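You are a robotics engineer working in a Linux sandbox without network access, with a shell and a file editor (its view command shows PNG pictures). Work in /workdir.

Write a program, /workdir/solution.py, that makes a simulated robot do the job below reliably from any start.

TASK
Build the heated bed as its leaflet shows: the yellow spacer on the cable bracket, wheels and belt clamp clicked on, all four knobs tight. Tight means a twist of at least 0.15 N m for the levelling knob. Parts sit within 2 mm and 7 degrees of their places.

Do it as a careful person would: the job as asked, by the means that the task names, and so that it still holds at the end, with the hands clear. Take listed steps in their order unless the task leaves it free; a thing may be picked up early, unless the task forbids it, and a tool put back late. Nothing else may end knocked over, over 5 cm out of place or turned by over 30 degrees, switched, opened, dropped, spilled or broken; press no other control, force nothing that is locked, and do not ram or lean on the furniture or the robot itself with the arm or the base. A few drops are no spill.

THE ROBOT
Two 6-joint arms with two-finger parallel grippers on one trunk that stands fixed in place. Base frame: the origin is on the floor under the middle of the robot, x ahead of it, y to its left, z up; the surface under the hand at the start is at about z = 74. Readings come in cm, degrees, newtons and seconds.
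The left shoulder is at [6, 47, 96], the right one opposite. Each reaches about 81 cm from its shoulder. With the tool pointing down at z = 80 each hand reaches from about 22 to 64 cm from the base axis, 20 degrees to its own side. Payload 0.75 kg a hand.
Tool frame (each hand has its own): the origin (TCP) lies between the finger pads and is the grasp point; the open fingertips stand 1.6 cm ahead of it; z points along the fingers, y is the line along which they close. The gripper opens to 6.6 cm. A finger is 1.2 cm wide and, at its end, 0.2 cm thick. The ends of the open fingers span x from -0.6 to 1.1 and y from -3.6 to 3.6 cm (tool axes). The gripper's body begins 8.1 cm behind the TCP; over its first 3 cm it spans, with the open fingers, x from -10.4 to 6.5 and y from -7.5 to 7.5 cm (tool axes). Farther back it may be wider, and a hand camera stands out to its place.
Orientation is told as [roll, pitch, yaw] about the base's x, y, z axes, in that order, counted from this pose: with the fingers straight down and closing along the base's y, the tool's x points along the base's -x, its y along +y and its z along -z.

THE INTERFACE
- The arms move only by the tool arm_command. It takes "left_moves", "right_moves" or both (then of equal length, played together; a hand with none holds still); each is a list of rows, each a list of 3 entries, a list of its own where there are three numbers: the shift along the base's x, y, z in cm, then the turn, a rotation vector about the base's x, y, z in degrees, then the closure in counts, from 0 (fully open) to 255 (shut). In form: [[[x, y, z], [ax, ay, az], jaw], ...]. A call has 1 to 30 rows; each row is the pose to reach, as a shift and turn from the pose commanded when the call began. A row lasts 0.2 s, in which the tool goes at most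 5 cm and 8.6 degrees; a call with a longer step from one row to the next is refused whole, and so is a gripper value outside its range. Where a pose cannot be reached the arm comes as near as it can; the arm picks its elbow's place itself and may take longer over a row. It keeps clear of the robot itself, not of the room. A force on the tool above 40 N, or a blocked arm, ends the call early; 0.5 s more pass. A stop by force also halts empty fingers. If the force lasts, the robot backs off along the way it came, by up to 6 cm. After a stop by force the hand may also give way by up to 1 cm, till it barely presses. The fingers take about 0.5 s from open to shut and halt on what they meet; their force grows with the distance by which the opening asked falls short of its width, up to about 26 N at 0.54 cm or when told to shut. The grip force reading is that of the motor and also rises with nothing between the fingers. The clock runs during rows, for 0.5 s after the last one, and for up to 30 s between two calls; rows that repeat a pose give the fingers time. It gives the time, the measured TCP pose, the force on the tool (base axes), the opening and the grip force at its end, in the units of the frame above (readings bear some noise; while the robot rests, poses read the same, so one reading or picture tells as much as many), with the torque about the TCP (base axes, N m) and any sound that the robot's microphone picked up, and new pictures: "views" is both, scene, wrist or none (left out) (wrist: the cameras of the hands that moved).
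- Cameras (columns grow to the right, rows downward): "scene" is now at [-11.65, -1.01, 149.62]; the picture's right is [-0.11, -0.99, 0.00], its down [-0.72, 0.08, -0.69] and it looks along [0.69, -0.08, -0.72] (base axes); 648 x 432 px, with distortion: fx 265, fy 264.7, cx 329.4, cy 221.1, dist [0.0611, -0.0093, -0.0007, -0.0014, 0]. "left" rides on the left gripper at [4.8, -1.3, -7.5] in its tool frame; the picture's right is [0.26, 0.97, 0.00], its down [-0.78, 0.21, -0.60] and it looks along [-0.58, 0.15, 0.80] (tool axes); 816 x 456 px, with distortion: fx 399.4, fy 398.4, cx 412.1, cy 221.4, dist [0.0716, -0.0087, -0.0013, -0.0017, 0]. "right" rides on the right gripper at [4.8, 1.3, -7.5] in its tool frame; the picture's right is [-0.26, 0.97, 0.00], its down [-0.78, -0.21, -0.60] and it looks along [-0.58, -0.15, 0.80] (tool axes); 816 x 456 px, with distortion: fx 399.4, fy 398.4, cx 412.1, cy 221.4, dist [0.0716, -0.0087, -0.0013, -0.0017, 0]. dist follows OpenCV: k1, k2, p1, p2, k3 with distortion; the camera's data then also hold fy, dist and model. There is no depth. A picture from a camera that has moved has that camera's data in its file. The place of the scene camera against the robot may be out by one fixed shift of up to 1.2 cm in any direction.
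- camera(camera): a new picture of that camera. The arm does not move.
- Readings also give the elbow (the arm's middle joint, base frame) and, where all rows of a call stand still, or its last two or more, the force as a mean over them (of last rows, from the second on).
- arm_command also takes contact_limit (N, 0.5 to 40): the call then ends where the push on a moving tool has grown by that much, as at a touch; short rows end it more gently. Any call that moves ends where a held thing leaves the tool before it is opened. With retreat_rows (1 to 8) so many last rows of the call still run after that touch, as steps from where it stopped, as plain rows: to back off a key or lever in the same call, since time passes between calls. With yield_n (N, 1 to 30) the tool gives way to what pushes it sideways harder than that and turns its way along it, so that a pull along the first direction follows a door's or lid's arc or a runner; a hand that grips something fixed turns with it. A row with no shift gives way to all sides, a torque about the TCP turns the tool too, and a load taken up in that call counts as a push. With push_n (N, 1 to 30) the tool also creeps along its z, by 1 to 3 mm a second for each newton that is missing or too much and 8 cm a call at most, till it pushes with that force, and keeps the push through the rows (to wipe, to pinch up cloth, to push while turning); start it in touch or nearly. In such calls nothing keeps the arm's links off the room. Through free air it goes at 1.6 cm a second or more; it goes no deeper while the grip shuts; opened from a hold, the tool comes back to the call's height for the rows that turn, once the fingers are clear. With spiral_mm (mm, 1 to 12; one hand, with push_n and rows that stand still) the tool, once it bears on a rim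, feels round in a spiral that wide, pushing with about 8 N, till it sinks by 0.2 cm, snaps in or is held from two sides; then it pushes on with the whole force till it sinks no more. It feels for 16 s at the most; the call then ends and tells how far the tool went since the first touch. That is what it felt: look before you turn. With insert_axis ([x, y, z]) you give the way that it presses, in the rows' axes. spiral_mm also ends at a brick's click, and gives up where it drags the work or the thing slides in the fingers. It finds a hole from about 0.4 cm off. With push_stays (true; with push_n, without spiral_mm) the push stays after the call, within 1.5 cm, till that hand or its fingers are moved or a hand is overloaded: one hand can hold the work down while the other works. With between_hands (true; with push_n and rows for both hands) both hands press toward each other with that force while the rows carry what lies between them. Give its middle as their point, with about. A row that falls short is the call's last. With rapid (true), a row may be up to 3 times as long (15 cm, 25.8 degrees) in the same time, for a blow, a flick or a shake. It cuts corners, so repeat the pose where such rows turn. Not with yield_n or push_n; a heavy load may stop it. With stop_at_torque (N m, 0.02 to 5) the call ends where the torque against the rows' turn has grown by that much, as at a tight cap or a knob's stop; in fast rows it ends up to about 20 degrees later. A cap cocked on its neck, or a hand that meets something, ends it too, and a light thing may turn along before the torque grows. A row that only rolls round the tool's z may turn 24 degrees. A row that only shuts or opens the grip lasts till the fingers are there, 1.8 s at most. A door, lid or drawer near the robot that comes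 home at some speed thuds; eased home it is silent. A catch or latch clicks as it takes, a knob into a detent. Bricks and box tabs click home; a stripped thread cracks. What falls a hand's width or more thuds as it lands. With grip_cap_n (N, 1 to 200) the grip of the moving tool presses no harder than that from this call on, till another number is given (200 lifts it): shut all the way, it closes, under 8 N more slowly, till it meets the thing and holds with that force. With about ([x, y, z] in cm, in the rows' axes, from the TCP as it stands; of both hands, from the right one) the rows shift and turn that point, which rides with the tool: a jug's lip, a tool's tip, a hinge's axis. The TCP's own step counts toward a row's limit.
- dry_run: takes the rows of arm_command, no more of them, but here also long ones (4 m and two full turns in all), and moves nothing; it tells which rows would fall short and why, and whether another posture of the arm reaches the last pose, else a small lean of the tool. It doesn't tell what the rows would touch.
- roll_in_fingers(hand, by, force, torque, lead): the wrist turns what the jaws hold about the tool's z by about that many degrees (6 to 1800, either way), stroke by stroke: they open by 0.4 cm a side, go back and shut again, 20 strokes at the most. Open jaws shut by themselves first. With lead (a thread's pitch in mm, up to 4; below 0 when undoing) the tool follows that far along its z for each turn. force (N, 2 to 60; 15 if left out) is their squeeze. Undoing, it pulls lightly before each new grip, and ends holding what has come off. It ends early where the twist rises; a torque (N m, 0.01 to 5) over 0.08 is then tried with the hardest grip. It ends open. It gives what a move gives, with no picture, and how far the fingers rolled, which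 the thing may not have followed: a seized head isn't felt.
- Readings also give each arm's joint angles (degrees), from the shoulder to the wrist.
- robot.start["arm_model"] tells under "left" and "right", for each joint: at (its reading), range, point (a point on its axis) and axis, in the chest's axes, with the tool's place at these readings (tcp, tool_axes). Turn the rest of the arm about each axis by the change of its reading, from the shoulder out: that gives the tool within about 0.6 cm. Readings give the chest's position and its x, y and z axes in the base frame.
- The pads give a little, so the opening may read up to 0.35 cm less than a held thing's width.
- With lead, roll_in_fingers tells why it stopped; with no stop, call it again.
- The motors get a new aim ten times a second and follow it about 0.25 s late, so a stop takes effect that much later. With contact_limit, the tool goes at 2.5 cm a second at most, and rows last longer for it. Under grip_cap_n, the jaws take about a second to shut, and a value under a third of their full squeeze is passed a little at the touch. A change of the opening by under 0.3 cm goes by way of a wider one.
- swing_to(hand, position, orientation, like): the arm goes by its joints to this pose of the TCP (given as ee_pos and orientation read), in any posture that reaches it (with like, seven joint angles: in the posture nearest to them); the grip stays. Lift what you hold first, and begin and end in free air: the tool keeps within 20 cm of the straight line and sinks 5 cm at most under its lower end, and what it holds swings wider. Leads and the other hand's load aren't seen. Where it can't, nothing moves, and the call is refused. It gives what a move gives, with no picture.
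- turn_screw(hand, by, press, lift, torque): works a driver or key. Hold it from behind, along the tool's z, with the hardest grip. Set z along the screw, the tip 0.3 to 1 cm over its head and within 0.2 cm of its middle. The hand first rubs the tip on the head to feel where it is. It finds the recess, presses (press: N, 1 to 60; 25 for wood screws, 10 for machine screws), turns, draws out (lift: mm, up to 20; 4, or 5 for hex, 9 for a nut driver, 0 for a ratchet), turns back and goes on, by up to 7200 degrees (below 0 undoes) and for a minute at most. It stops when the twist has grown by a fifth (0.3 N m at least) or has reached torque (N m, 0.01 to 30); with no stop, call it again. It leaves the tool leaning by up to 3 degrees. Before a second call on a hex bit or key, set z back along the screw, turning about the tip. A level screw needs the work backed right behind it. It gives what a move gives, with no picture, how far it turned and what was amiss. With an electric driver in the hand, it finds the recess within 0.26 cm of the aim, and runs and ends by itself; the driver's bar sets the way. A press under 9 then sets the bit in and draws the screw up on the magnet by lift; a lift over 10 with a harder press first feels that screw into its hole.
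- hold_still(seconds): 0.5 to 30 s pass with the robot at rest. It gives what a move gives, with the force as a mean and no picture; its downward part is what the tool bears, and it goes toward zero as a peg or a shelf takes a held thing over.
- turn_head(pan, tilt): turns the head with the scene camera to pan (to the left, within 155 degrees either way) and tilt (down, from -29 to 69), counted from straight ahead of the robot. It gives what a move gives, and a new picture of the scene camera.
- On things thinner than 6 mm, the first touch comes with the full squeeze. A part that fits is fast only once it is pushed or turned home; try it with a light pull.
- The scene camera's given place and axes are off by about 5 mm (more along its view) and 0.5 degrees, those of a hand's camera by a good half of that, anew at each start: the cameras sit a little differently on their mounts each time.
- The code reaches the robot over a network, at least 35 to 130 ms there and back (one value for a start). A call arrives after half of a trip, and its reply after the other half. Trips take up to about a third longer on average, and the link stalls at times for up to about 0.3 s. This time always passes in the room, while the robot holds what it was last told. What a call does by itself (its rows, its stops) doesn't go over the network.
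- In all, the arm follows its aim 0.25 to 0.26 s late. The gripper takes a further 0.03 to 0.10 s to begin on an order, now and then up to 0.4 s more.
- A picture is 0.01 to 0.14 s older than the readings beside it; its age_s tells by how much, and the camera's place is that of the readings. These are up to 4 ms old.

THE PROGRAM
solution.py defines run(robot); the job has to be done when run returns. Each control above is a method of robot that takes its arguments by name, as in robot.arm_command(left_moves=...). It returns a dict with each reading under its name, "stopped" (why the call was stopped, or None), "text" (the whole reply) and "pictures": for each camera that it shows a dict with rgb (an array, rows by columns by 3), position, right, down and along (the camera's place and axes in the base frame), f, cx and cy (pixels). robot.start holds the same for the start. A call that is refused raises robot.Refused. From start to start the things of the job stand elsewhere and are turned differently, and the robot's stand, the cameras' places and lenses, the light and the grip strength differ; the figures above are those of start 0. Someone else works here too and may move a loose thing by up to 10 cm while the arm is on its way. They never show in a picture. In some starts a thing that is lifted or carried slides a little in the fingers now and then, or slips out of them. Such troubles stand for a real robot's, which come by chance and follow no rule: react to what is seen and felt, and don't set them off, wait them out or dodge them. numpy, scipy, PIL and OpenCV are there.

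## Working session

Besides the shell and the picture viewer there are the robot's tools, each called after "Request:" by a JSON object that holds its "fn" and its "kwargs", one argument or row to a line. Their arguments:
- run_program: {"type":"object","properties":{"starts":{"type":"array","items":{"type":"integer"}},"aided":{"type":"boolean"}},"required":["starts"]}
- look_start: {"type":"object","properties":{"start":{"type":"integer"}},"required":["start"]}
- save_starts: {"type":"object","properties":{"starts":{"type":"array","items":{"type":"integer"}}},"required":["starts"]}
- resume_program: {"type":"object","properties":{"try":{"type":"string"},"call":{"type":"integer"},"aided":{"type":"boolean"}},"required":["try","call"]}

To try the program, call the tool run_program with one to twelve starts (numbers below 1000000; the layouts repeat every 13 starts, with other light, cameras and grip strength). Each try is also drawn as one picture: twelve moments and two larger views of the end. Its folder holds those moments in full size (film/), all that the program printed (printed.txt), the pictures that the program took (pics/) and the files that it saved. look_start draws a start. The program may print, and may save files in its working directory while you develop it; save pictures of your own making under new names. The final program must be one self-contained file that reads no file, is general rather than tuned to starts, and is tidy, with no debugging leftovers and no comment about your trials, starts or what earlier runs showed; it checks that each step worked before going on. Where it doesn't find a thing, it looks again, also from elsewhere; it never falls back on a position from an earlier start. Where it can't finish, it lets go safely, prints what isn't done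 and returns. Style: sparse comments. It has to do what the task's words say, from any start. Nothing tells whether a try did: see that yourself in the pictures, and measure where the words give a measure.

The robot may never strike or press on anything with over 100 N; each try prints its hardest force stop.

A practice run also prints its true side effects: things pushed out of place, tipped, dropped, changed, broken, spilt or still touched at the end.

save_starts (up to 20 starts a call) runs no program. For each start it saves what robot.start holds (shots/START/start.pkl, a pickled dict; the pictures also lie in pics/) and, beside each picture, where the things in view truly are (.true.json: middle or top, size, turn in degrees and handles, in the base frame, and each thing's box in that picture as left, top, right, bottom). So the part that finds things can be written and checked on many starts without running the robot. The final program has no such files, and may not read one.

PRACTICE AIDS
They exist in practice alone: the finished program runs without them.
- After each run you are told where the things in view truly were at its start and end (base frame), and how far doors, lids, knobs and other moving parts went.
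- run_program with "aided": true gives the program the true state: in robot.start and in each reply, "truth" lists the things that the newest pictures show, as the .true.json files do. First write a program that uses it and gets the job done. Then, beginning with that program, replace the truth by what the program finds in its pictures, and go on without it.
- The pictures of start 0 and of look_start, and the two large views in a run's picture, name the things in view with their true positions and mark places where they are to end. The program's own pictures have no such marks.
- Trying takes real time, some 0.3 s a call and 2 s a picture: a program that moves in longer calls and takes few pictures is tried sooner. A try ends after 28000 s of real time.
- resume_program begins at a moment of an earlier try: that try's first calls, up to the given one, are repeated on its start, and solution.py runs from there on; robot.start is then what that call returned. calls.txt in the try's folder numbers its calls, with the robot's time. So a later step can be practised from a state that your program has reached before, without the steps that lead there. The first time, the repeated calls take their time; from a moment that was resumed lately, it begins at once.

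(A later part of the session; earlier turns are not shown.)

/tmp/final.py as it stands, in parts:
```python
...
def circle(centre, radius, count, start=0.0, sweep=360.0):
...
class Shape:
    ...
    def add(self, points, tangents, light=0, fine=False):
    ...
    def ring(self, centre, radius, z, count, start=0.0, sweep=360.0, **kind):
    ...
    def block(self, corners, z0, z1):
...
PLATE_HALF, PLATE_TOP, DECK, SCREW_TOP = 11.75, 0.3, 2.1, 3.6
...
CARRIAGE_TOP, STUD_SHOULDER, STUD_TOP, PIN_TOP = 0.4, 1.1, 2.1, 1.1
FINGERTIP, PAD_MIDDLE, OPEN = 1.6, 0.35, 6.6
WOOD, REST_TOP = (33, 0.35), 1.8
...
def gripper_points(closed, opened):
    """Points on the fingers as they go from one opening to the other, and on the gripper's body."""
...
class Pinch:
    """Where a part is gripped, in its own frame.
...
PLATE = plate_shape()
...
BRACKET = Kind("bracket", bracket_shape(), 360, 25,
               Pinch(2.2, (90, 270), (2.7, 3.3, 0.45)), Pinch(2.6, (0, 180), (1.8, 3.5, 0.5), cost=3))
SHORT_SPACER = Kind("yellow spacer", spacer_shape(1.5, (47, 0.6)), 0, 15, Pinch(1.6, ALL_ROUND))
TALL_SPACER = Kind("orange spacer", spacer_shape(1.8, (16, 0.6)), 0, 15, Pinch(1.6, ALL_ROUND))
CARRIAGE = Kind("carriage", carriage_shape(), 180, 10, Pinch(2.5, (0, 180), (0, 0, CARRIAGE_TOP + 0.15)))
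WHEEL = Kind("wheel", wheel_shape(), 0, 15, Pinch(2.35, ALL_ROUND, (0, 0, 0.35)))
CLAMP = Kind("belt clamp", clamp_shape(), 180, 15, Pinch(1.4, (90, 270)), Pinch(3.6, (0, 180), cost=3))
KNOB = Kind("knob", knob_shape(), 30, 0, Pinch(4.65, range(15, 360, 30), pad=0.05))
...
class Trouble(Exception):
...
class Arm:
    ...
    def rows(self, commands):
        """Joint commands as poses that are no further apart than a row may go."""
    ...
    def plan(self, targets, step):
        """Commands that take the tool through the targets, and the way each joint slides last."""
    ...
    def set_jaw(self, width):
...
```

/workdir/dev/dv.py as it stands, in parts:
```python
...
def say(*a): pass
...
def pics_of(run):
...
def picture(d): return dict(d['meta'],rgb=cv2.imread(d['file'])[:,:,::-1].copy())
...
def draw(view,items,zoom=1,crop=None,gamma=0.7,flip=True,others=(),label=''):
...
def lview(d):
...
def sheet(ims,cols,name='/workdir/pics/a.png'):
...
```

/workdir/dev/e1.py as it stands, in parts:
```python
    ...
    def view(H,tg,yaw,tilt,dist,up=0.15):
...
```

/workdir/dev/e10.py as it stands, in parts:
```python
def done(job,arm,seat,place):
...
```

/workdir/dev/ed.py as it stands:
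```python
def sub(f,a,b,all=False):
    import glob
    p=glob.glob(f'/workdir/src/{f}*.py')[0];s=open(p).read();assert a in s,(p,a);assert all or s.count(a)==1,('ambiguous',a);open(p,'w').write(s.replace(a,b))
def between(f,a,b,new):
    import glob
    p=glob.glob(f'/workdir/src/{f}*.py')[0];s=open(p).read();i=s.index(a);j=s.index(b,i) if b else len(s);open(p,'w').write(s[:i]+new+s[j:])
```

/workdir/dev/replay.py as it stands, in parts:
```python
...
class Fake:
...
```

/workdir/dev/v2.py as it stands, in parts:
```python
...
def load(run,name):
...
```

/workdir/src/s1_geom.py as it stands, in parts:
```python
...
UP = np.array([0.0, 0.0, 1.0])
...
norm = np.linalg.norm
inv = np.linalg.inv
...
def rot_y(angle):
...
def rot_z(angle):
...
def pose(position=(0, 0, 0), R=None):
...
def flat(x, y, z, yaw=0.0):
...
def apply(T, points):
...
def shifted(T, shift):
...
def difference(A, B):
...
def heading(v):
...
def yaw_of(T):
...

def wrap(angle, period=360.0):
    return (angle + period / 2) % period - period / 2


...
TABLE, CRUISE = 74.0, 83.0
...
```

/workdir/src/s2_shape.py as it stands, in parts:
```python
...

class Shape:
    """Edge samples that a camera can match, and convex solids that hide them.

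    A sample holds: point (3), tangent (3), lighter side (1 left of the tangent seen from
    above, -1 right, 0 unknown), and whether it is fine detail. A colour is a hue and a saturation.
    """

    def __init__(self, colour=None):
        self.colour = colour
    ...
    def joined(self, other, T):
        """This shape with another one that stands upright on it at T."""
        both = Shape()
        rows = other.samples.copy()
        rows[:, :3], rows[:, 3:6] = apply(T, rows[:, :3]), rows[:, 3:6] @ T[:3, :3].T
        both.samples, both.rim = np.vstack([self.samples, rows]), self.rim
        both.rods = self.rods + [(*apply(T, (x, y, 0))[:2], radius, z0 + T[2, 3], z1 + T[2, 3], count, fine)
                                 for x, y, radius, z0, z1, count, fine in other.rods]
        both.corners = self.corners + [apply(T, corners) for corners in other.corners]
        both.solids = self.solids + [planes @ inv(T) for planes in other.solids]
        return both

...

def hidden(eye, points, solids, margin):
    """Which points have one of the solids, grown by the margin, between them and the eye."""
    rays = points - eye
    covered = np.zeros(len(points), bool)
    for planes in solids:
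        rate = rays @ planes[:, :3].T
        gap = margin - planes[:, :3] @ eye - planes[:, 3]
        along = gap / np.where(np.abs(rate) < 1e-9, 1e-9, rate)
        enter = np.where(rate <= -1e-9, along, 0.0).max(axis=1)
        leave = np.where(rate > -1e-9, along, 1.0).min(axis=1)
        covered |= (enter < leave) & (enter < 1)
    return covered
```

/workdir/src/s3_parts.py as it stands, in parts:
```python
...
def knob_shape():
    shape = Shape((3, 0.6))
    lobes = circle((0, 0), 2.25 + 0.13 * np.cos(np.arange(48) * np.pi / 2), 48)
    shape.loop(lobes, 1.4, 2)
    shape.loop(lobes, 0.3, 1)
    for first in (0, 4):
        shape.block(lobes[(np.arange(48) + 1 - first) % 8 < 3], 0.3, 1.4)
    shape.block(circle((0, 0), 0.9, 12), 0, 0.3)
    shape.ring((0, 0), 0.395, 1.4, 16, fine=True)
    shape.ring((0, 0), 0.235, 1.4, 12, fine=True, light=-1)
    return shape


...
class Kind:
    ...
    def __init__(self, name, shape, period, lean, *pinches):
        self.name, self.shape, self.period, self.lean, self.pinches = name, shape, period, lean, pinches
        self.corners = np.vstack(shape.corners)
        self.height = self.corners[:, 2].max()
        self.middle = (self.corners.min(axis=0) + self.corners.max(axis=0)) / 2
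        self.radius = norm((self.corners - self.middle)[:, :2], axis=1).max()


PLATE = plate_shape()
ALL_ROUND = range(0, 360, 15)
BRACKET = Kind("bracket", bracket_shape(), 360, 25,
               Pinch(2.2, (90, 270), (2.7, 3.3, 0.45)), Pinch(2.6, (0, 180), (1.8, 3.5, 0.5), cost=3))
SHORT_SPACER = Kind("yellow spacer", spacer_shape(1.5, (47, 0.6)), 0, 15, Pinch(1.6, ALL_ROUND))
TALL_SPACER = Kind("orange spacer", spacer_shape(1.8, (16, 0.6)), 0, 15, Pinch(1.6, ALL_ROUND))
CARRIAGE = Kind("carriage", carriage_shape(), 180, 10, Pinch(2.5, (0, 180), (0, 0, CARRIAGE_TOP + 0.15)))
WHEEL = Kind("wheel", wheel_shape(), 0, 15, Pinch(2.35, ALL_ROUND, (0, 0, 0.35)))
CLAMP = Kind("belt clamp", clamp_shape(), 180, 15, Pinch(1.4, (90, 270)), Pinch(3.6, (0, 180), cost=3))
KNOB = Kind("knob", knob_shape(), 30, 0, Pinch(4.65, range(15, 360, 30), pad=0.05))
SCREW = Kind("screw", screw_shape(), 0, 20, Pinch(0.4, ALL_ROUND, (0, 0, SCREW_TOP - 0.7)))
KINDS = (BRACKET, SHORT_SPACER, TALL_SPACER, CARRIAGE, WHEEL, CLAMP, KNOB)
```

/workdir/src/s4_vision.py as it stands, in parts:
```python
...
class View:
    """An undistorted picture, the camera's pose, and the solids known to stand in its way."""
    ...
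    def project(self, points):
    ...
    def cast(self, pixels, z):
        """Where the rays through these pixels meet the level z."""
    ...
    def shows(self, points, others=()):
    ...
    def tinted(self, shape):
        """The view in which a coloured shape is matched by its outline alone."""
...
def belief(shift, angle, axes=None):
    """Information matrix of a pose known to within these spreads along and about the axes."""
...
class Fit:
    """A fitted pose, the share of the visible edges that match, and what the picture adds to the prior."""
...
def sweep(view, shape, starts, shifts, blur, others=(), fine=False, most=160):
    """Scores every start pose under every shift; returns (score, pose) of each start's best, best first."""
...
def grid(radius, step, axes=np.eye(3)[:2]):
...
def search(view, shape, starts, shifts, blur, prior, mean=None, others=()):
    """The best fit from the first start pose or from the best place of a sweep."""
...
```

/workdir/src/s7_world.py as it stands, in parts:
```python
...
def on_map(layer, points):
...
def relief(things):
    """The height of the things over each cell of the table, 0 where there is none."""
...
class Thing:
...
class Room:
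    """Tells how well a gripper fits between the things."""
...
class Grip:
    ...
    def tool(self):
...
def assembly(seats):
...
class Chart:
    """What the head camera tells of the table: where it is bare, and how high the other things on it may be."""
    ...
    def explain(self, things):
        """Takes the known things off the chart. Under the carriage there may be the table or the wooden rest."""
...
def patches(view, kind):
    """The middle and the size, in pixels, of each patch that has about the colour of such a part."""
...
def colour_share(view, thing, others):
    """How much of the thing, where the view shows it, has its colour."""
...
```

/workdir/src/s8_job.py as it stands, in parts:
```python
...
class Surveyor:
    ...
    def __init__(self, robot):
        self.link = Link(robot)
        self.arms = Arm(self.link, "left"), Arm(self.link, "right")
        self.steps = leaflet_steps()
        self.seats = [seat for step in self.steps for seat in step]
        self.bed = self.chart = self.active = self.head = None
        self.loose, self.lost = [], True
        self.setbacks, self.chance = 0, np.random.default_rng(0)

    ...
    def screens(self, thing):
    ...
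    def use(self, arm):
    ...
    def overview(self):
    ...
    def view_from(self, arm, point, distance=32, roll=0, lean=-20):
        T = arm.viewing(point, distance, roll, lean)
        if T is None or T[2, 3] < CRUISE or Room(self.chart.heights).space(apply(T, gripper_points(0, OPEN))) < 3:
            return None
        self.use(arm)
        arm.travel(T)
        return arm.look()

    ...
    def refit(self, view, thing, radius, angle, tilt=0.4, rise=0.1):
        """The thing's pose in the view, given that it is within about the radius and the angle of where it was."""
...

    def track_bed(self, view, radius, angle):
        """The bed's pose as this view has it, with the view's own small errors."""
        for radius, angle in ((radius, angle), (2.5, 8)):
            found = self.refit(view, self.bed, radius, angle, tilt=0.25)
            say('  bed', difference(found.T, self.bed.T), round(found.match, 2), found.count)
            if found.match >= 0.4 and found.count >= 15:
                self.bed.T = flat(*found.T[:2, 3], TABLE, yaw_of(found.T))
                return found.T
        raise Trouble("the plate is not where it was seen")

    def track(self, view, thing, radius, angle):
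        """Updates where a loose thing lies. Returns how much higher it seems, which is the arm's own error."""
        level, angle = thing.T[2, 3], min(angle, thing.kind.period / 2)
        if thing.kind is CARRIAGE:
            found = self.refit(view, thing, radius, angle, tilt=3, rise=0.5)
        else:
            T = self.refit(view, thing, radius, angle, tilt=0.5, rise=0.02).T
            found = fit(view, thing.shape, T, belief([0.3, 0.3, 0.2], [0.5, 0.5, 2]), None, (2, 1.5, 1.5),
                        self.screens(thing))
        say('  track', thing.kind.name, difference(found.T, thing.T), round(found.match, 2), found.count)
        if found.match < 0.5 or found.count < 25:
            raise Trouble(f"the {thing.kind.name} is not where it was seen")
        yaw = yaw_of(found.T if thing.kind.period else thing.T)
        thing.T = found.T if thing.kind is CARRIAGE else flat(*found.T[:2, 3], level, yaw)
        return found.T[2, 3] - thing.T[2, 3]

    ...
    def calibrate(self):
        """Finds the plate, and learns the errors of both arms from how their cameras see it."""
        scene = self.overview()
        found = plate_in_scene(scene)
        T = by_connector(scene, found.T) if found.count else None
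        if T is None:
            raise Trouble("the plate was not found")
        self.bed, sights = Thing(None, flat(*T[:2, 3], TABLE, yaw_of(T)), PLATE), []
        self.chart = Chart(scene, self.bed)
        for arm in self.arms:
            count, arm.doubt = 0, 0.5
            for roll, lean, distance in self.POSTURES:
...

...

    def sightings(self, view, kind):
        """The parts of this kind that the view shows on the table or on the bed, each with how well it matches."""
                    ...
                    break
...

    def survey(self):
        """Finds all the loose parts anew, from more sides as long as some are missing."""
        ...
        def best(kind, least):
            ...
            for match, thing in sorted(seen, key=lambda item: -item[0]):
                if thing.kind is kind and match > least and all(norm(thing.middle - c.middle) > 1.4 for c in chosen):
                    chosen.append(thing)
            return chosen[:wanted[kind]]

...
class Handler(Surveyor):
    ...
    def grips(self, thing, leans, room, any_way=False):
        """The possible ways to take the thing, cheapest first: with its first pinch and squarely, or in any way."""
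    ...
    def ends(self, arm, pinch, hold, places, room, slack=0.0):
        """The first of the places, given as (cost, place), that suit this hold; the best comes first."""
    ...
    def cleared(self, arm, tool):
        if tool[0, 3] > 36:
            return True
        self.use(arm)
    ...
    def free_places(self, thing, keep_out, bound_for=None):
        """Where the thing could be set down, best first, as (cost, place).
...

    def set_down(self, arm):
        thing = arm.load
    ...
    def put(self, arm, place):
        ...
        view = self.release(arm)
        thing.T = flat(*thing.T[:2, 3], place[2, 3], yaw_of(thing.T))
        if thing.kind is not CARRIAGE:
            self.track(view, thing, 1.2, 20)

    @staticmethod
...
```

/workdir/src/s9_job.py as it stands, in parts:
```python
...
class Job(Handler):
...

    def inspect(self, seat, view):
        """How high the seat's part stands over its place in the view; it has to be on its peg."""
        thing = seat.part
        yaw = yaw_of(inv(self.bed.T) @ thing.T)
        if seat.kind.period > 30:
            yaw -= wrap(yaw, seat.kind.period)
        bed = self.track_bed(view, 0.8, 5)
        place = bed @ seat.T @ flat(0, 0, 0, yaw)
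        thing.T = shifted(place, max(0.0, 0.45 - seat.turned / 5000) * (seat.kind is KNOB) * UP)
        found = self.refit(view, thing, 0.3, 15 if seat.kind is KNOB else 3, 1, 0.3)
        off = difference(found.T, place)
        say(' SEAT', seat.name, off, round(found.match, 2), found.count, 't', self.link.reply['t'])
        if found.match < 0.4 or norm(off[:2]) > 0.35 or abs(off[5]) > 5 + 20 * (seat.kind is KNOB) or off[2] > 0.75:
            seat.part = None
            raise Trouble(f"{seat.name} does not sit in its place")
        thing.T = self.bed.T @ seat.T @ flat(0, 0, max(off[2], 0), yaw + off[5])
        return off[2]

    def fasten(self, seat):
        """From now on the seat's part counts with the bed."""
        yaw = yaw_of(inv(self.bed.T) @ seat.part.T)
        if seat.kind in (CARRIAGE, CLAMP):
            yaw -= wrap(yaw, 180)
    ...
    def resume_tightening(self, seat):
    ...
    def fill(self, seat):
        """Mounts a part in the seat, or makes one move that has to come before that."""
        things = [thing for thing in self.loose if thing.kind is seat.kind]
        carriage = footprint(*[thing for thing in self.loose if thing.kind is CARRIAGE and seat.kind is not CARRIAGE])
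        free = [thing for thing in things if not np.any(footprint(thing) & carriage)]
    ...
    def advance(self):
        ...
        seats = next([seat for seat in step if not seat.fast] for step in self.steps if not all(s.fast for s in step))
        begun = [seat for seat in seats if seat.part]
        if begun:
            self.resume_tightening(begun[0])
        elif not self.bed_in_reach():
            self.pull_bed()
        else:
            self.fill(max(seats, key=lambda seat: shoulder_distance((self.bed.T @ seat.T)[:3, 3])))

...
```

View /workdir/pics/a.png

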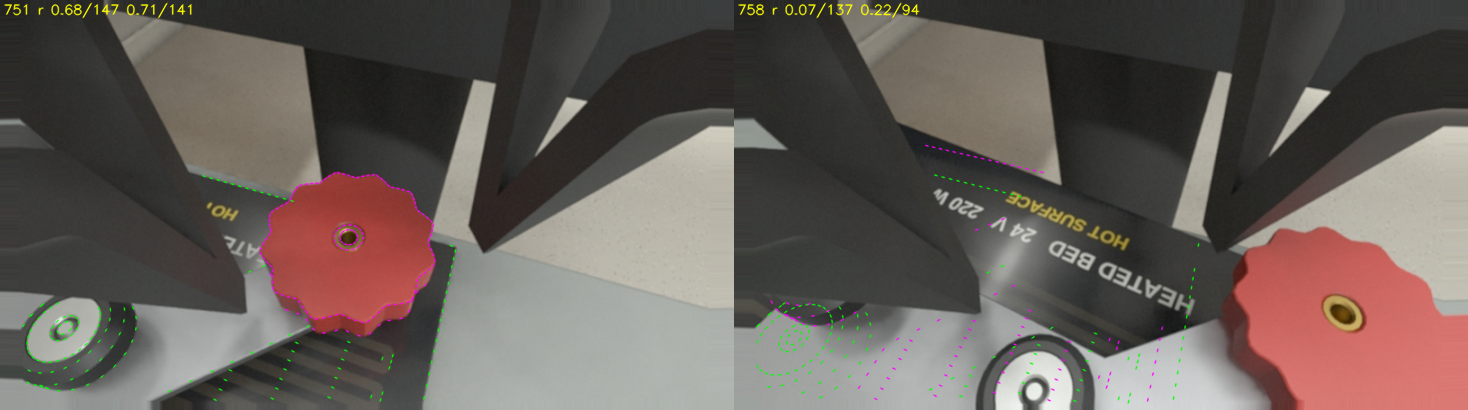

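```bash
cd /workdir/dev; cat > v5.py <<'EOF'
from dv import *
L=pickle.load(open('/workdir/runs/031_start72/log.pkl','rb'))
for k in range(744,759):
    r=L[k]['r']
    if L[k]['name']=='arm_command':
        m=L[k]['kw'].get('right_moves');print(k,len(m),np.round(m[-1][0],2),m[-1][2],r['right_ee_pos'],r['right_orientation'],r['right_force'],r['right_wrist_torque'],r['right_width'],r.get('heard'),r['t'])
EOF
python3 v5.py; cd ..; grep -v guess runs/031_start72/out.txt | awk -F'[][]' '$2>=730 && $2<=758' | cut -c1-140; grep -h "turned" runs/031_start*/out.txt | python3 -c "
import sys,re,numpy as np
v=np.array([[float(x) for x in re.search(r'tips \[(.*?)\]',l)[1].split()] for l in sys.stdin]);print(len(v),np.percentile(v[:,2],[0,1,5,25,50,75,95,99,100]),np.percentile(np.hypot(v[:,0],v[:,1]),[50,90,99,100]))"
```

```text
744 9 [ 0.04  0.09 -0.  ] 0 [28.56, 5.84, 78.64] [2.2, -1.4, -142.0] [-0.8, -2.2, 2.1] [-0.09, -0.01, 0.1] 6.53 None 1508.6
745 1 [0.1  0.23 0.88] 0 [28.52, 5.75, 78.64] [2.3, -1.6, -142.0] [0.5, -0.8, -0.3] [-0.04, 0.03, 0.05] 6.53 None 1509.5
746 3 [0. 0. 0.] 255 [28.49, 5.79, 78.56] [2.3, -1.4, -142.0] [4.6, 10.3, 1.5] [-0.13, 0.17, 0.11] 4.55 None 1510.9
747 15 [0. 0. 0.] 255 [28.37, 5.58, 78.55] [0.2, -2.5, -81.5] [-3.5, -11.3, 0.3] [0.07, -0.07, 0.12] 4.55 None 1514.6
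748 3 [0. 0. 0.] 0 [28.4, 5.66, 78.61] [0.3, -2.4, -81.8] [-3.1, -7.9, -0.3] [0.08, 0.02, 0.03] 6.57 None 1516.0
749 14 [0. 0. 0.] 0 [28.46, 6.06, 79.22] [1.9, -0.9, -143.3] [-0.5, -0.5, 1.4] [-0.03, 0.05, -0.07] 6.57 None 1519.4
751 12 [-0.28 -0.57 -0.9 ] 0 [28.36, 5.67, 78.63] [2.2, -1.1, -141.9] [1.0, 1.4, 2.1] [-0.11, 0.01, 0.1] 6.57 None 1523.2
752 1 [0.05 0.13 0.47] 0 [28.32, 5.6, 78.58] [2.3, -1.3, -141.9] [2.3, 4.1, 1.0] [-0.04, 0.1, 0.03] 6.57 None 1524.1
753 3 [0. 0. 0.] 255 [28.3, 5.58, 78.47] [2.2, -1.2, -141.9] [5.2, 10.7, 2.8] [-0.26, 0.0, 0.04] 4.55 None 1525.5
754 15 [0. 0. 0.] 255 [28.2, 5.37, 78.42] [0.0, -2.6, -81.5] [-4.5, -11.2, -1.5] [0.2, 0.01, 0.11] 4.55 None 1530.2
755 3 [0. 0. 0.] 0 [28.28, 5.3, 78.43] [0.2, -2.8, -81.7] [-2.9, -6.8, -0.1] [0.1, 0.02, 0.07] 6.57 None 1531.6
756 14 [0. 0. 0.] 0 [28.43, 5.47, 78.73] [2.2, -1.1, -143.3] [1.3, 2.3, 0.9] [-0.04, -0.05, -0.06] 6.57 None 1535.0
758 3 [0. 0. 0.] 0 [28.38, 5.47, 78.7] [2.2, -1.1, -142.9] [0.1, 1.8, 1.1] [-0.03, -0.05, -0.09] 6.57 None 1537.3
[730]    land [-0.08 -0.06 -0.05  0.56  0.01  0.44] 0.7 [ 0.   -0.05 -0.11  0.    0.08  0.  ]
[731]   gripped 4.46 tips [ 0.02  0.   -0.05]
[735]   load [-0.08  0.03  0.08 -0.21  0.36  0.  ] 0.75 0 [0.75, 0.74, 0.7, 0.48, 0.7, 0.21, 0.69, 0.08, 0.67, 0.16]
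[735]   bed [-0.13  0.04 -0.03  0.08  0.14 -0.1 ] 0.66 435
[736]    land [ 0.01 -0.06 -0.04  0.58  0.55  0.71] 1.0 [ 0.    0.02 -0.12  0.   -0.    0.  ]
[737]   load [ 0.    0.   -0.   -0.03 -0.08  0.02] 0.74 0 [0.74, 0.74, 0.68, 0.56, 0.69, 0.68, 0.68, 0.05, 0.67, 0.04]
[737]   bed [ 0.02 -0.    0.05 -0.02  0.07  0.11] 0.69 252
[737]    land [ 0.01 -0.05 -0.09  0.76  0.63  0.58] 0.9 [ 0.   -0.03 -0.11  0.    0.06  0.  ]
[738]   peck 1 [-0.09 -0.18  0.47  0.93  0.49  0.55] [1.2 0.3 5.4] IN
[739]   turned 90 False Tz 0.09 tips [-0.19 -0.15  0.96] 4.46
[743]   bed [ 0.   -0.13  0.07 -0.34 -0.17  0.45] 0.7 159
[743]  SEAT knob 4 [ 0.09  0.02  0.55 -0.12  0.95 -0.51] 0.72 138 t 1502.4
[744]    land [ 0.05 -0.16  0.01 -0.53 -0.18  0.54] 1.0 [ 0.    0.06 -0.12  0.   -0.23  0.  ]
[745]    land [-0.01 -0.08 -0.07 -0.23 -0.08  0.52] 0.6 [ 0.   -0.03 -0.08  0.   -0.07  0.  ]
[748]   turned 390 False Tz 0.12 tips [-0.19 -0.34  0.59] 4.55
[750]   creep [ 0.16 -0.58 -0.    0.06  0.03  1.45] [0.44 0.04]
[751]   bed [-0.1  -0.26  0.08 -0.42 -0.09  0.55] 0.68 147
[751]  SEAT knob 4 [ 0.09  0.04  0.5   0.17  0.92 -0.59] 0.71 141 t 1519.4
[752]    land [-0.01  0.09 -0.08 -0.05 -0.31  0.56] 0.7 [ 0.   -0.12  0.11  0.    0.16  0.  ]
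[755]   turned 690 False Tz 0.11 tips [-0.18 -0.21  0.46] 4.55
[757]   creep [-0.16 -0.56  0.91  0.04 -0.33  1.24] [0.06 0.6 ]
[758]   bed [ 0.24 -0.06 -0.02 -0.4   0.31  1.57] 0.07 137
[758]   bed [-1.28 -0.83  0.01 -0.13  0.12  1.6 ] 0.22 94
[758] TROUBLE the plate is not where it was seen t 1535.0
823 [0.46   0.52   0.56   0.68   0.75   0.83   1.03   1.2034 1.5   ] [0.12206556 0.24066551 0.41653926 0.67      ]
```

```bash
cd /workdir; python3 - <<'EOF'
for s in (74,79,82):
    L=[l.split() for l in open(f'runs/032_start{s}/calls.txt') if l[0].isdigit()]
    t=[float(l[1]) for l in L]
    print(s,' '.join(f"{sum(1 for x in t if a<=x<a+100)}" for a in range(0,2000,100)))
    import collections;print(collections.Counter(l[3] for l in L))
EOF
ls runs/032_start82/pics/*.png | xargs -n1 basename | tail -22 | tr '\n' ' '
```

```text
74 39 59 148 52 55 53 56 134 43 59 42 148 40 159 47 49 30 0 0 0
Counter({'arm_command': 632, 'dry_run': 421, 'camera': 157, 'turn_head': 3})
79 39 50 47 51 53 55 64 97 44 54 43 52 49 79 44 57 30 0 0 0
Counter({'arm_command': 667, 'camera': 140, 'dry_run': 99, 'turn_head': 2})
82 37 62 54 50 47 47 51 59 45 48 40 58 42 55 46 52 47 43 51 48
Counter({'arm_command': 769, 'camera': 187, 'dry_run': 32, 'turn_head': 5})
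806_right.png 813_right.png 830_right.png 848_right.png 857_right.png 864_right.png 872_right.png 876_left.png 883_left.png 887_left.png 893_left.png 901_left.png 906_left.png 914_left.png 922_left.png 932_left.png 941_left.png 957_left.png 975_left.png 978_left.png 991_left.png 995_right.png 
```

```bash
cd /workdir/dev; F=$(ls ../runs/032_start82/pics/*.png | sort -t/ -k5 -n); echo $F | tr ' ' '\n' | xargs -n1 basename | tail -16 | tr '\n' ' '; N=$(echo $F | tr ' ' '\n' | grep -n scene | tail -1 | cut -d: -f1); python3 mont.py 2 0.8 $(echo $F | tr ' ' '\n' | sed -n "$((N-2)),$((N-1))p")
```

```text
932_left.png 941_left.png 957_left.png 975_left.png 978_left.png 991_left.png 995_right.png 1010_right.png 1013_right.png 1018_scene.png 1020_left.png 1022_left.png 1026_right.png 1037_right.png 1042_left.png 1054_left.png 
```

View /workdir/pics/a.png

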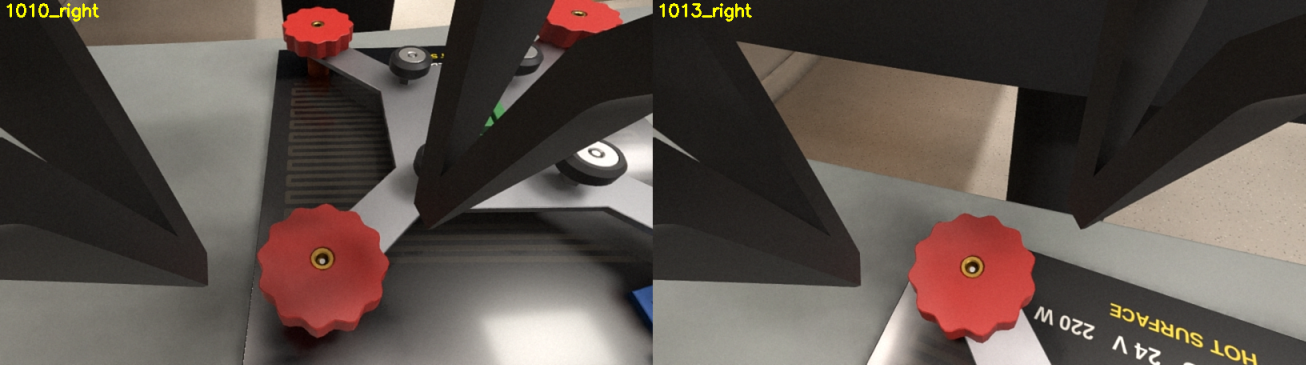

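```bash
cd /workdir/dev && python3 - <<'EOF'
from ed import *
# ---- inspect with a fallback
between('s8','    def track_bed(self','    def track(self','''    def sight_bed(self, view, radius, angle):
        """The bed's pose as this view has it, with the view's own small errors, or None."""
        for radius, angle in ((radius, angle), (2.5, 8)):
            found = self.refit(view, self.bed, radius, angle, tilt=0.25)
            say('  bed', difference(found.T, self.bed.T), round(found.match, 2), found.count)
            if found.match >= 0.4 and found.count >= 15:
                return found.T
        return None

    def track_bed(self, view, radius, angle):
        T = self.sight_bed(view, radius, angle)
        if T is None:
            raise Trouble("the plate is not where it was seen")
        self.bed.T = levelled(T, TABLE)
        return T

''')
sub('s1','''def wrap(angle''','''def levelled(T, z):
    return flat(*T[:2, 3], z, yaw_of(T))


def wrap(angle''')
between('s9','    def inspect(self','    def fasten(self','''    def inspect(self, seat, view):
        """How high the seat's part stands over its place in the view; it has to be on its peg.

        Where the view shows too little of the plate, the part has to be where the plate was last seen.
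        """
        thing, knob = seat.part, seat.kind is KNOB
        yaw = yaw_of(inv(self.bed.T) @ thing.T)
        if seat.kind.period > 30:
            yaw -= wrap(yaw, seat.kind.period)
        for bed in [T for T in (self.sight_bed(view, 0.8, 5), self.bed.T) if T is not None]:
            self.bed.T, place = levelled(bed, TABLE), bed @ seat.T @ flat(0, 0, 0, yaw)
            thing.T = shifted(place, max(0.0, 0.45 - seat.turned / 5000) * knob * UP)
            found = self.refit(view, thing, 0.4, 15 if knob else 3, 1, 0.3)
            off = difference(found.T, place)
            say(' SEAT', seat.name, off, round(found.match, 2), found.count, 't', self.link.reply['t'])
            if found.match >= 0.4 and norm(off[:2]) < 0.45 and abs(off[5]) < 5 + 20 * knob and off[2] < 0.75:
                thing.T = self.bed.T @ seat.T @ flat(0, 0, max(off[2], 0), yaw + off[5])
                return off[2]
        seat.part = None
        raise Trouble(f"{seat.name} does not sit in its place")

''')
sub('s8','Thing(None, flat(*T[:2, 3], TABLE, yaw_of(T)), PLATE)','Thing(None, levelled(T, TABLE), PLATE)')
sub('s8','thing.T = flat(*thing.T[:2, 3], place[2, 3], yaw_of(thing.T))','thing.T = levelled(thing.T, place[2, 3])')

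# ---- toppled parts
sub('s2','''def hidden(eye''','''class Tipped(Shape):
    """A shape brought into another attitude by T."""

    def __init__(self, shape, T):
        super().__init__(shape.colour)
        self.shape, self.T = shape, T
        self.corners = [apply(T, corners) for corners in shape.corners]
        self.solids = [planes @ inv(T) for planes in shape.solids]

    def seen_from(self, eye):
        return carried(self.T, self.shape.seen_from(apply(inv(self.T), eye)))


def hidden(eye''')
sub('s2','''class Shape:''','''def carried(T, samples):
    return np.c_[apply(T, samples[:, :3]), samples[:, 3:6] @ T[:3, :3].T, samples[:, 6:]]


class Shape:''')
sub('s2','''        rows = other.samples.copy()
        rows[:, :3], rows[:, 3:6] = apply(T, rows[:, :3]), rows[:, 3:6] @ T[:3, :3].T
        both.samples, both.rim = np.vstack([self.samples, rows]), self.rim
''','''        both.samples, both.rim = np.vstack([self.samples, carried(T, other.samples)]), self.rim
''')
sub('s3','''    shape.ring((0, 0), 0.395, 1.4, 16, fine=True)
''','''    shape.ring((0, 0), 0.9, 0, 20, fine=True)
    shape.ring((0, 0), 0.2, 0, 10, fine=True, light=1)
    shape.ring((0, 0), 0.395, 1.4, 16, fine=True)
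''')
sub('s3','''        self.radius = norm((self.corners - self.middle)[:, :2], axis=1).max()
''','''        self.radius = norm((self.corners - self.middle)[:, :2], axis=1).max()
        self.upright = self


class Toppled(Kind):
    """A sort of part as it lies after a spin about its own axis and a tilt about y; it is pinched along y."""

    def __init__(self, kind, tilt, spin):
        R = rot_y(tilt) @ rot_z(spin)
        corners = kind.corners @ R.T
        self.attitude, self.spin = pose(-np.r_[(R @ kind.middle)[:2], corners[:, 2].min()], R), spin
        x, y, z = apply(self.attitude, (0, 0, 0.9))
        pinch = Pinch(np.ptp(corners[:, 1]), (0, 180), (x, y, max(z - 0.5, 0.4)))
        super().__init__(kind.name, Tipped(kind.shape, self.attitude), 360, 0, pinch)
        self.upright = kind
''')
sub('s3','''KINDS = (BRACKET, SHORT_SPACER, TALL_SPACER, CARRIAGE, WHEEL, CLAMP, KNOB)
''','''KINDS = (BRACKET, SHORT_SPACER, TALL_SPACER, CARRIAGE, WHEEL, CLAMP, KNOB)

# The tilts and spins at which a fallen part may come to rest.
FALLEN = {SHORT_SPACER: [(90, 0)], TALL_SPACER: [(90, 0)], WHEEL: [(30, 0), (60, 0), (90, 0)],
          CLAMP: [(90, 0), (90, 90), (180, 0)], KNOB: list(itertools.product((25, 55, 90, 125, 155, 180), (0, 15)))}
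''')
between('s8','    def sightings(self','    def survey(self','''    def fit_toppled(self, view, kind, pixel, floor, others):
        """The best fit of a part that lies fallen over on the floor at this pixel, and that part."""
        starts = []
        for tilt, spin in FALLEN[kind]:
            R = rot_y(tilt) @ rot_z(spin)
            middle = view.cast(pixel, floor - ((kind.corners - kind.middle) @ R[2]).min())
            yaws = range(0, 360 if tilt < 180 else kind.period, 15)
            starts += [pose(middle, rot_z(yaw) @ R) @ pose(-kind.middle) for yaw in yaws]
        swept = sweep(view.tinted(kind.shape), kind.shape, starts, grid(0.8, 0.1), 2.0, others)[:10]
        fits = [search(view, kind.shape, [T], grid(0.2, 0.05), 1.5, belief([1, 1, 0.15], 6), None, others)
                for _, T in swept]
        found = max(fits, key=lambda found: found.match * (found.count >= 35), default=Fit(starts[0]))
        tilt, spin = np.degrees(np.arccos(found.T[2, 2])), heading(found.T[2, :2] * [-1, 1])
        lying = Toppled(kind, tilt, spin) if tilt < 172 else Toppled(kind, 180, 0)
        return found, Thing(lying, levelled(found.T @ inv(lying.attitude), floor))

    def sightings(self, view, kind):
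        """The parts of this kind that the view shows on the table or on the bed, each with how well it matches."""
        floors = np.maximum(cv2.medianBlur(relief([self.bed]), 5), TABLE)
        for pixel, size in patches(view, kind):
            for z in TABLE + np.array([DECK + CARRIAGE_TOP, PLATE_TOP, 0]):
                middle = view.cast(pixel, z + kind.middle[2])
                if on_map(floors, middle) > z - 0.1 and (z < TABLE + 1 or self.steps[2][0].fast):
                    break
            thing = Thing(kind, pose(middle - kind.middle))
            expected = cv2.contourArea(cv2.convexHull(np.float32(view.project(apply(thing.T, kind.corners)))))
            if norm(middle - view.eye) > 55 or not on_map(self.chart.area, middle) or not 0.25 < size / expected < 2:
                continue
            others, found = self.screens(thing), self.refit(view, thing, 1.0, kind.period / 2)
            guesses = [(found, Thing(kind, levelled(found.T, z)))]
            if kind in self.handled and kind in FALLEN:
                guesses.append(self.fit_toppled(view, kind, pixel, z, others))
            for found, thing in guesses:
                share = colour_share(view, thing, others) if kind.shape.colour else 1
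                match = found.match - 0.12 * bool(on_map(self.chart.heights, middle)) - 0.05 * (thing.kind is not kind)
                if found.count >= 35 and match * min(1, share / 0.8) > 0.55:
                    yield match, thing

''')
sub('s8','self.loose, self.lost = [], True','self.loose, self.handled, self.lost = [], set(), True')
EOF
cat > v6.py <<'EOF'
from replay import *
import importlib
run='031_start65'
job=Job(Fake(run,70));job.calibrate();job.chart=Chart(job.overview(),job.bed)
for s in job.seats[:-1]: s.fast=True;s.part=Thing(s.kind,s.T)
job.bed.shape=assembly(job.seats);job.handled={KNOB}
P=[d for d in pics_of(run) if 752<d['i']<830 and d['cam']!='scene']
job.bed.T=flat(36.2,4.4,74,-93);job.track_bed(lview(P[0]),1.5,4);print(job.bed.T[:2,3],yaw_of(job.bed.T))
ims=[]
for d in P:
    v=lview(d);t0=time.time()
    for m,t in job.sightings(v,KNOB):
        print(d['i'],round(m,2),t.middle.round(2),round(yaw_of(t.T)),'tilt',round(np.degrees(np.arccos(t.kind.attitude[2,2]))) if t.kind is not KNOB else 'upright',round(time.time()-t0,1))
        ims.append(draw(v,[(t.shape,t.T)],3,110,others=job.screens(t),label=str(d['i'])))
sheet(ims[:12],4)
EOF
python3 v6.py
```

```text
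[36.205  4.503] -92.60647145019067
754 0.68 [44.6   0.56 76.68] 133 tilt 90 5.8
757 0.68 [44.75  0.74 76.68] 133 tilt 90 3.4
768 0.55 [27.09 -3.2  77.76] 128 tilt 18 5.6
776 0.62 [45.3   0.03 75.  ] 163 tilt 180 1.8
787 0.67 [44.45  0.3  76.65] 134 tilt 90 5.4
787 0.6 [43.96 -4.56 77.62] -137 tilt 15 8.5
789 0.57 [44.61  0.67 76.71] 127 tilt 97 3.0
789 0.59 [27.08 -3.75 77.78] -104 tilt 19 7.9
800 0.56 [44.91 12.66 77.87] -162 tilt 21 2.5
807 0.56 [43.86 -7.03 76.43] -141 tilt 133 1.5
813 0.66 [44.67  0.09 76.68] 133 tilt 89 3.8
818 0.66 [44.72  0.63 76.68] 133 tilt 90 4.4
828 0.62 [44.68  0.5  76.67] 133 tilt 90 4.5
wrote /workdir/pics/a.png (990, 1320, 3)
```

View /workdir/pics/a.png

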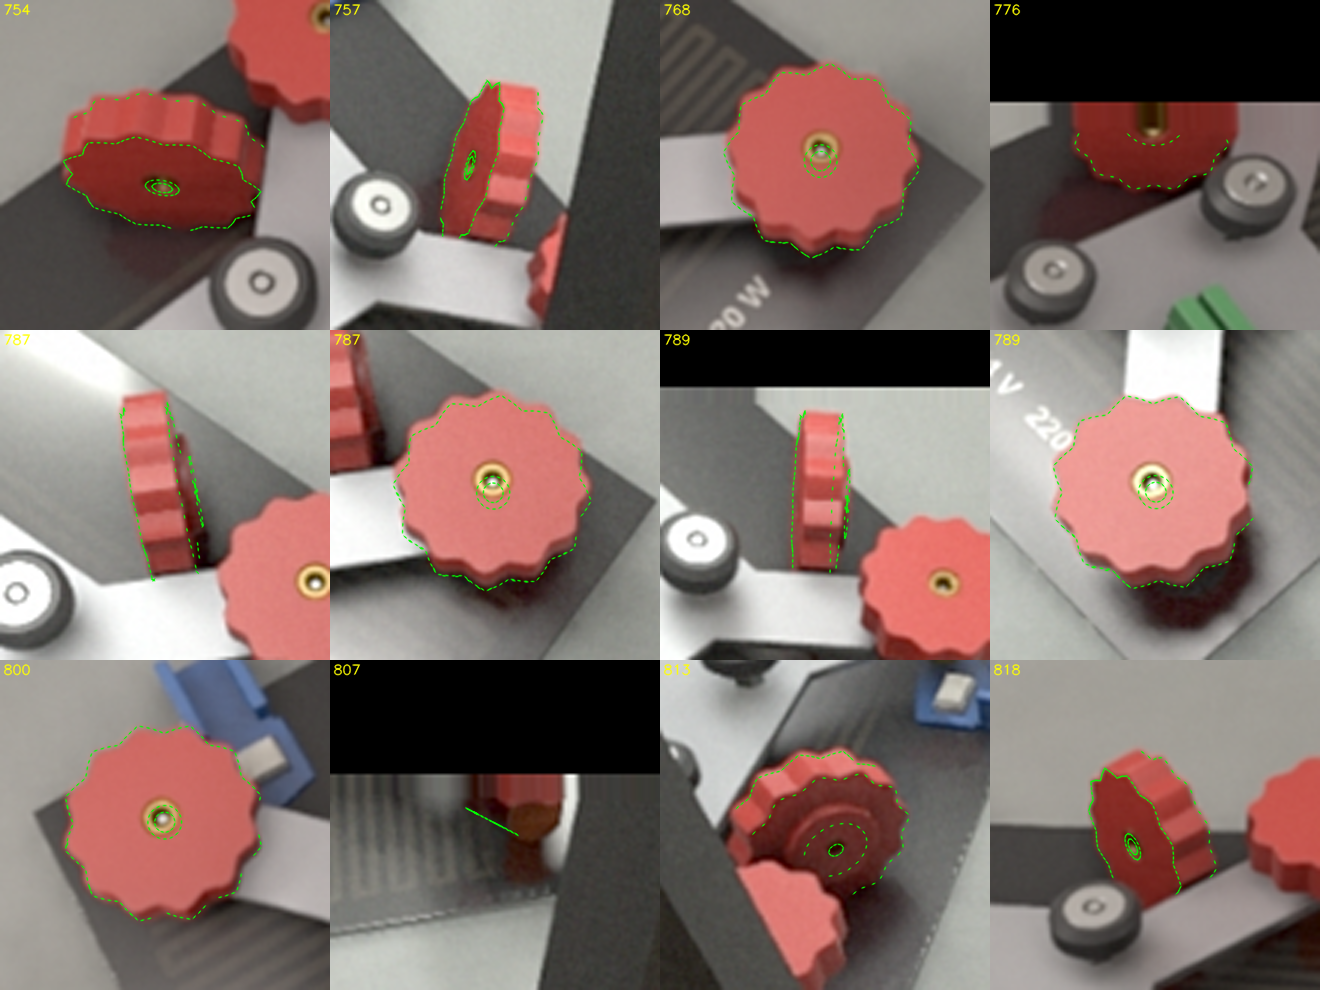

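```bash
cd /workdir/dev && python3 - <<'EOF'
from ed import *
sub('s3','''    shape.block(circle((0, 0), 0.9, 12), 0, 0.3)
    shape.ring((0, 0), 0.9, 0, 20, fine=True)
''','''    shape.block(circle((0, 0), 1.3, 20), 0, 0.3)
    shape.ring((0, 0), 1.3, 0, 24, fine=True)
''')
sub('s8','''            if kind in self.handled and kind in FALLEN:
''','''            in_full_view = view.shows(middle, others)[0] and view.shows(apply(thing.T, kind.corners)).mean() > 0.9
            if kind in self.handled and kind in FALLEN and in_full_view:
''')
sub('s8','''                if thing.kind is kind and match > least and all(norm(thing.middle - c.middle) > 1.4 for c in chosen):
                    chosen.append(thing)
''','''                apart = all(norm(thing.middle - other.middle) > max(1.4, kind.radius) for other in chosen)
                if thing.kind.upright is kind and match > least and apart:
                    chosen.append(thing)
''')
sub('s8','''        self.use(arm)
        arm.set_jaw(OPEN)
        for distance, radius in''','''        self.handled.add(thing.kind)
        self.use(arm)
        arm.set_jaw(OPEN)
        for distance, radius in''')
sub('s8','''        if thing.kind is not CARRIAGE:
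            self.track(view, thing, 1.2, 20)
''','''        if thing.kind is not CARRIAGE and thing.kind is thing.kind.upright:
            self.track(view, thing, 1.2, 20)
''')
sub('s8','''        if tool[0, 3] > 36:
''','''        if min(tool[0, 3], apply(tool, (0, 0, -10))[0] + 3) > 36:
''')
sub('s8','''    def set_down(self, arm):''','''    def righting(self, thing, tilt, room):
        """The grips with which a toppled thing can be set down at this tilt, each with the hold that it then has."""
        goal, body = Toppled(thing.kind.upright, tilt, thing.kind.spin), gripper_points(0, 0)[-600:]
        change = goal.attitude @ inv(thing.kind.attitude)
        ways = [(grip, change @ grip.hold) for grip in self.grips(thing, range(-50, 56, 5), room)]
        return goal, [(grip, hold) for grip, hold in ways if apply(hold, body)[:, 2].min() > 1.0]

    def stand_up(self, thing):
        """Sets a toppled part on its foot, or else on its side at a place from which that can be done."""
        cluttered = np.float32(TABLE + REST_TOP + 0.5) * (self.chart.table > self.chart.bare)
        room = Room(np.maximum.reduce([relief(self.things(thing)), self.chart.heights, cluttered]))
        for tilt in (0, 12, 90):
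            goal, ways = self.righting(thing, tilt, room)
            ways = list(itertools.islice((way for way in ways if self.cleared(way[0].arm, way[0].tool)), 8))
            places = self.free_places(Thing(goal, thing.T), 0)[::7] if ways else []
            plans = [(grip.cost + cost, grip, hold, place) for grip, hold in ways
                     for cost, place in self.ends(grip.arm, grip.pinch, hold, places, room)[:40:2]]
            for _, grip, hold, place in sorted(plans, key=lambda plan: plan[0]):
                if (tilt < 90 or self.righting(Thing(goal, place), 12, room)[1]) and self.cleared(grip.arm, place @ hold):
                    say('STAND', thing.kind.name, grip.arm.name, 'lean', grip.lean, 'tilt', tilt, thing.middle, '->', place[:3, 3], round(_), 't', self.link.reply['t'])
                    self.pick(grip)
                    grip.arm.held = grip.arm.first_held = grip.arm.held @ grip.hold @ inv(hold)
                    thing.kind, thing.shape, grip.arm.pinch = goal, goal.shape, goal.pinches[0]
                    self.lost = True
                    return self.put(grip.arm, place)
        raise Trouble(f"the {thing.kind.name} has fallen over and cannot be stood up")

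    def set_down(self, arm):''')
sub('s9','''        things = [thing for thing in self.loose if thing.kind is seat.kind]
''','''        self.handled.add(seat.kind)
        things = [thing for thing in self.loose if thing.kind is seat.kind]
''')
sub('s9','''        begun = [seat for seat in seats if seat.part]
        if begun:
            self.resume_tightening(begun[0])
''','''        begun = [seat for seat in seats if seat.part]
        toppled = [thing for thing in self.loose if thing.kind is not thing.kind.upright]
        if begun:
            self.resume_tightening(begun[0])
        elif toppled:
            self.stand_up(toppled[0])
''')
EOF
cat >> v6.py <<'EOF'
t=max((x for d in P[:2] for x in job.sightings(lview(d),KNOB)),key=lambda x:x[0])[1]
job.loose=[t];job.chart=Chart(View(picture([d for d in pics_of(run) if d['i']==752][0]),job.head),job.bed);job.chart.explain(job.things())
job.cleared=lambda a,b:True
class Done(Exception): pass
def pick(grip): raise Done
job.pick=pick
def say(*a): print(*a)
t0=time.time()
try: job.stand_up(t)
except Done: print(time.time()-t0)
EOF
python3 v6.py
```

```text
[36.205  4.503] -92.60647145019067
754 0.68 [44.6   0.56 76.68] 133 tilt 90 2.4
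787 0.64 [44.44  0.29 76.65] 134 tilt 90 2.2
818 0.66 [44.72  0.63 76.68] 133 tilt 90 2.1
wrote /workdir/pics/a.png (330, 1320, 3)Traceback (most recent call last):
  File "/workdir/dev/v6.py", line 24, in <module>
    try: job.stand_up(t)
         ~~~~~~~~~~~~^^^
  File "/workdir/src/s8_job.py", line 410, in stand_up
    raise Trouble(f"the {thing.kind.name} has fallen over and cannot be stood up")
dv.Trouble: the knob has fallen over and cannot be stood up
```

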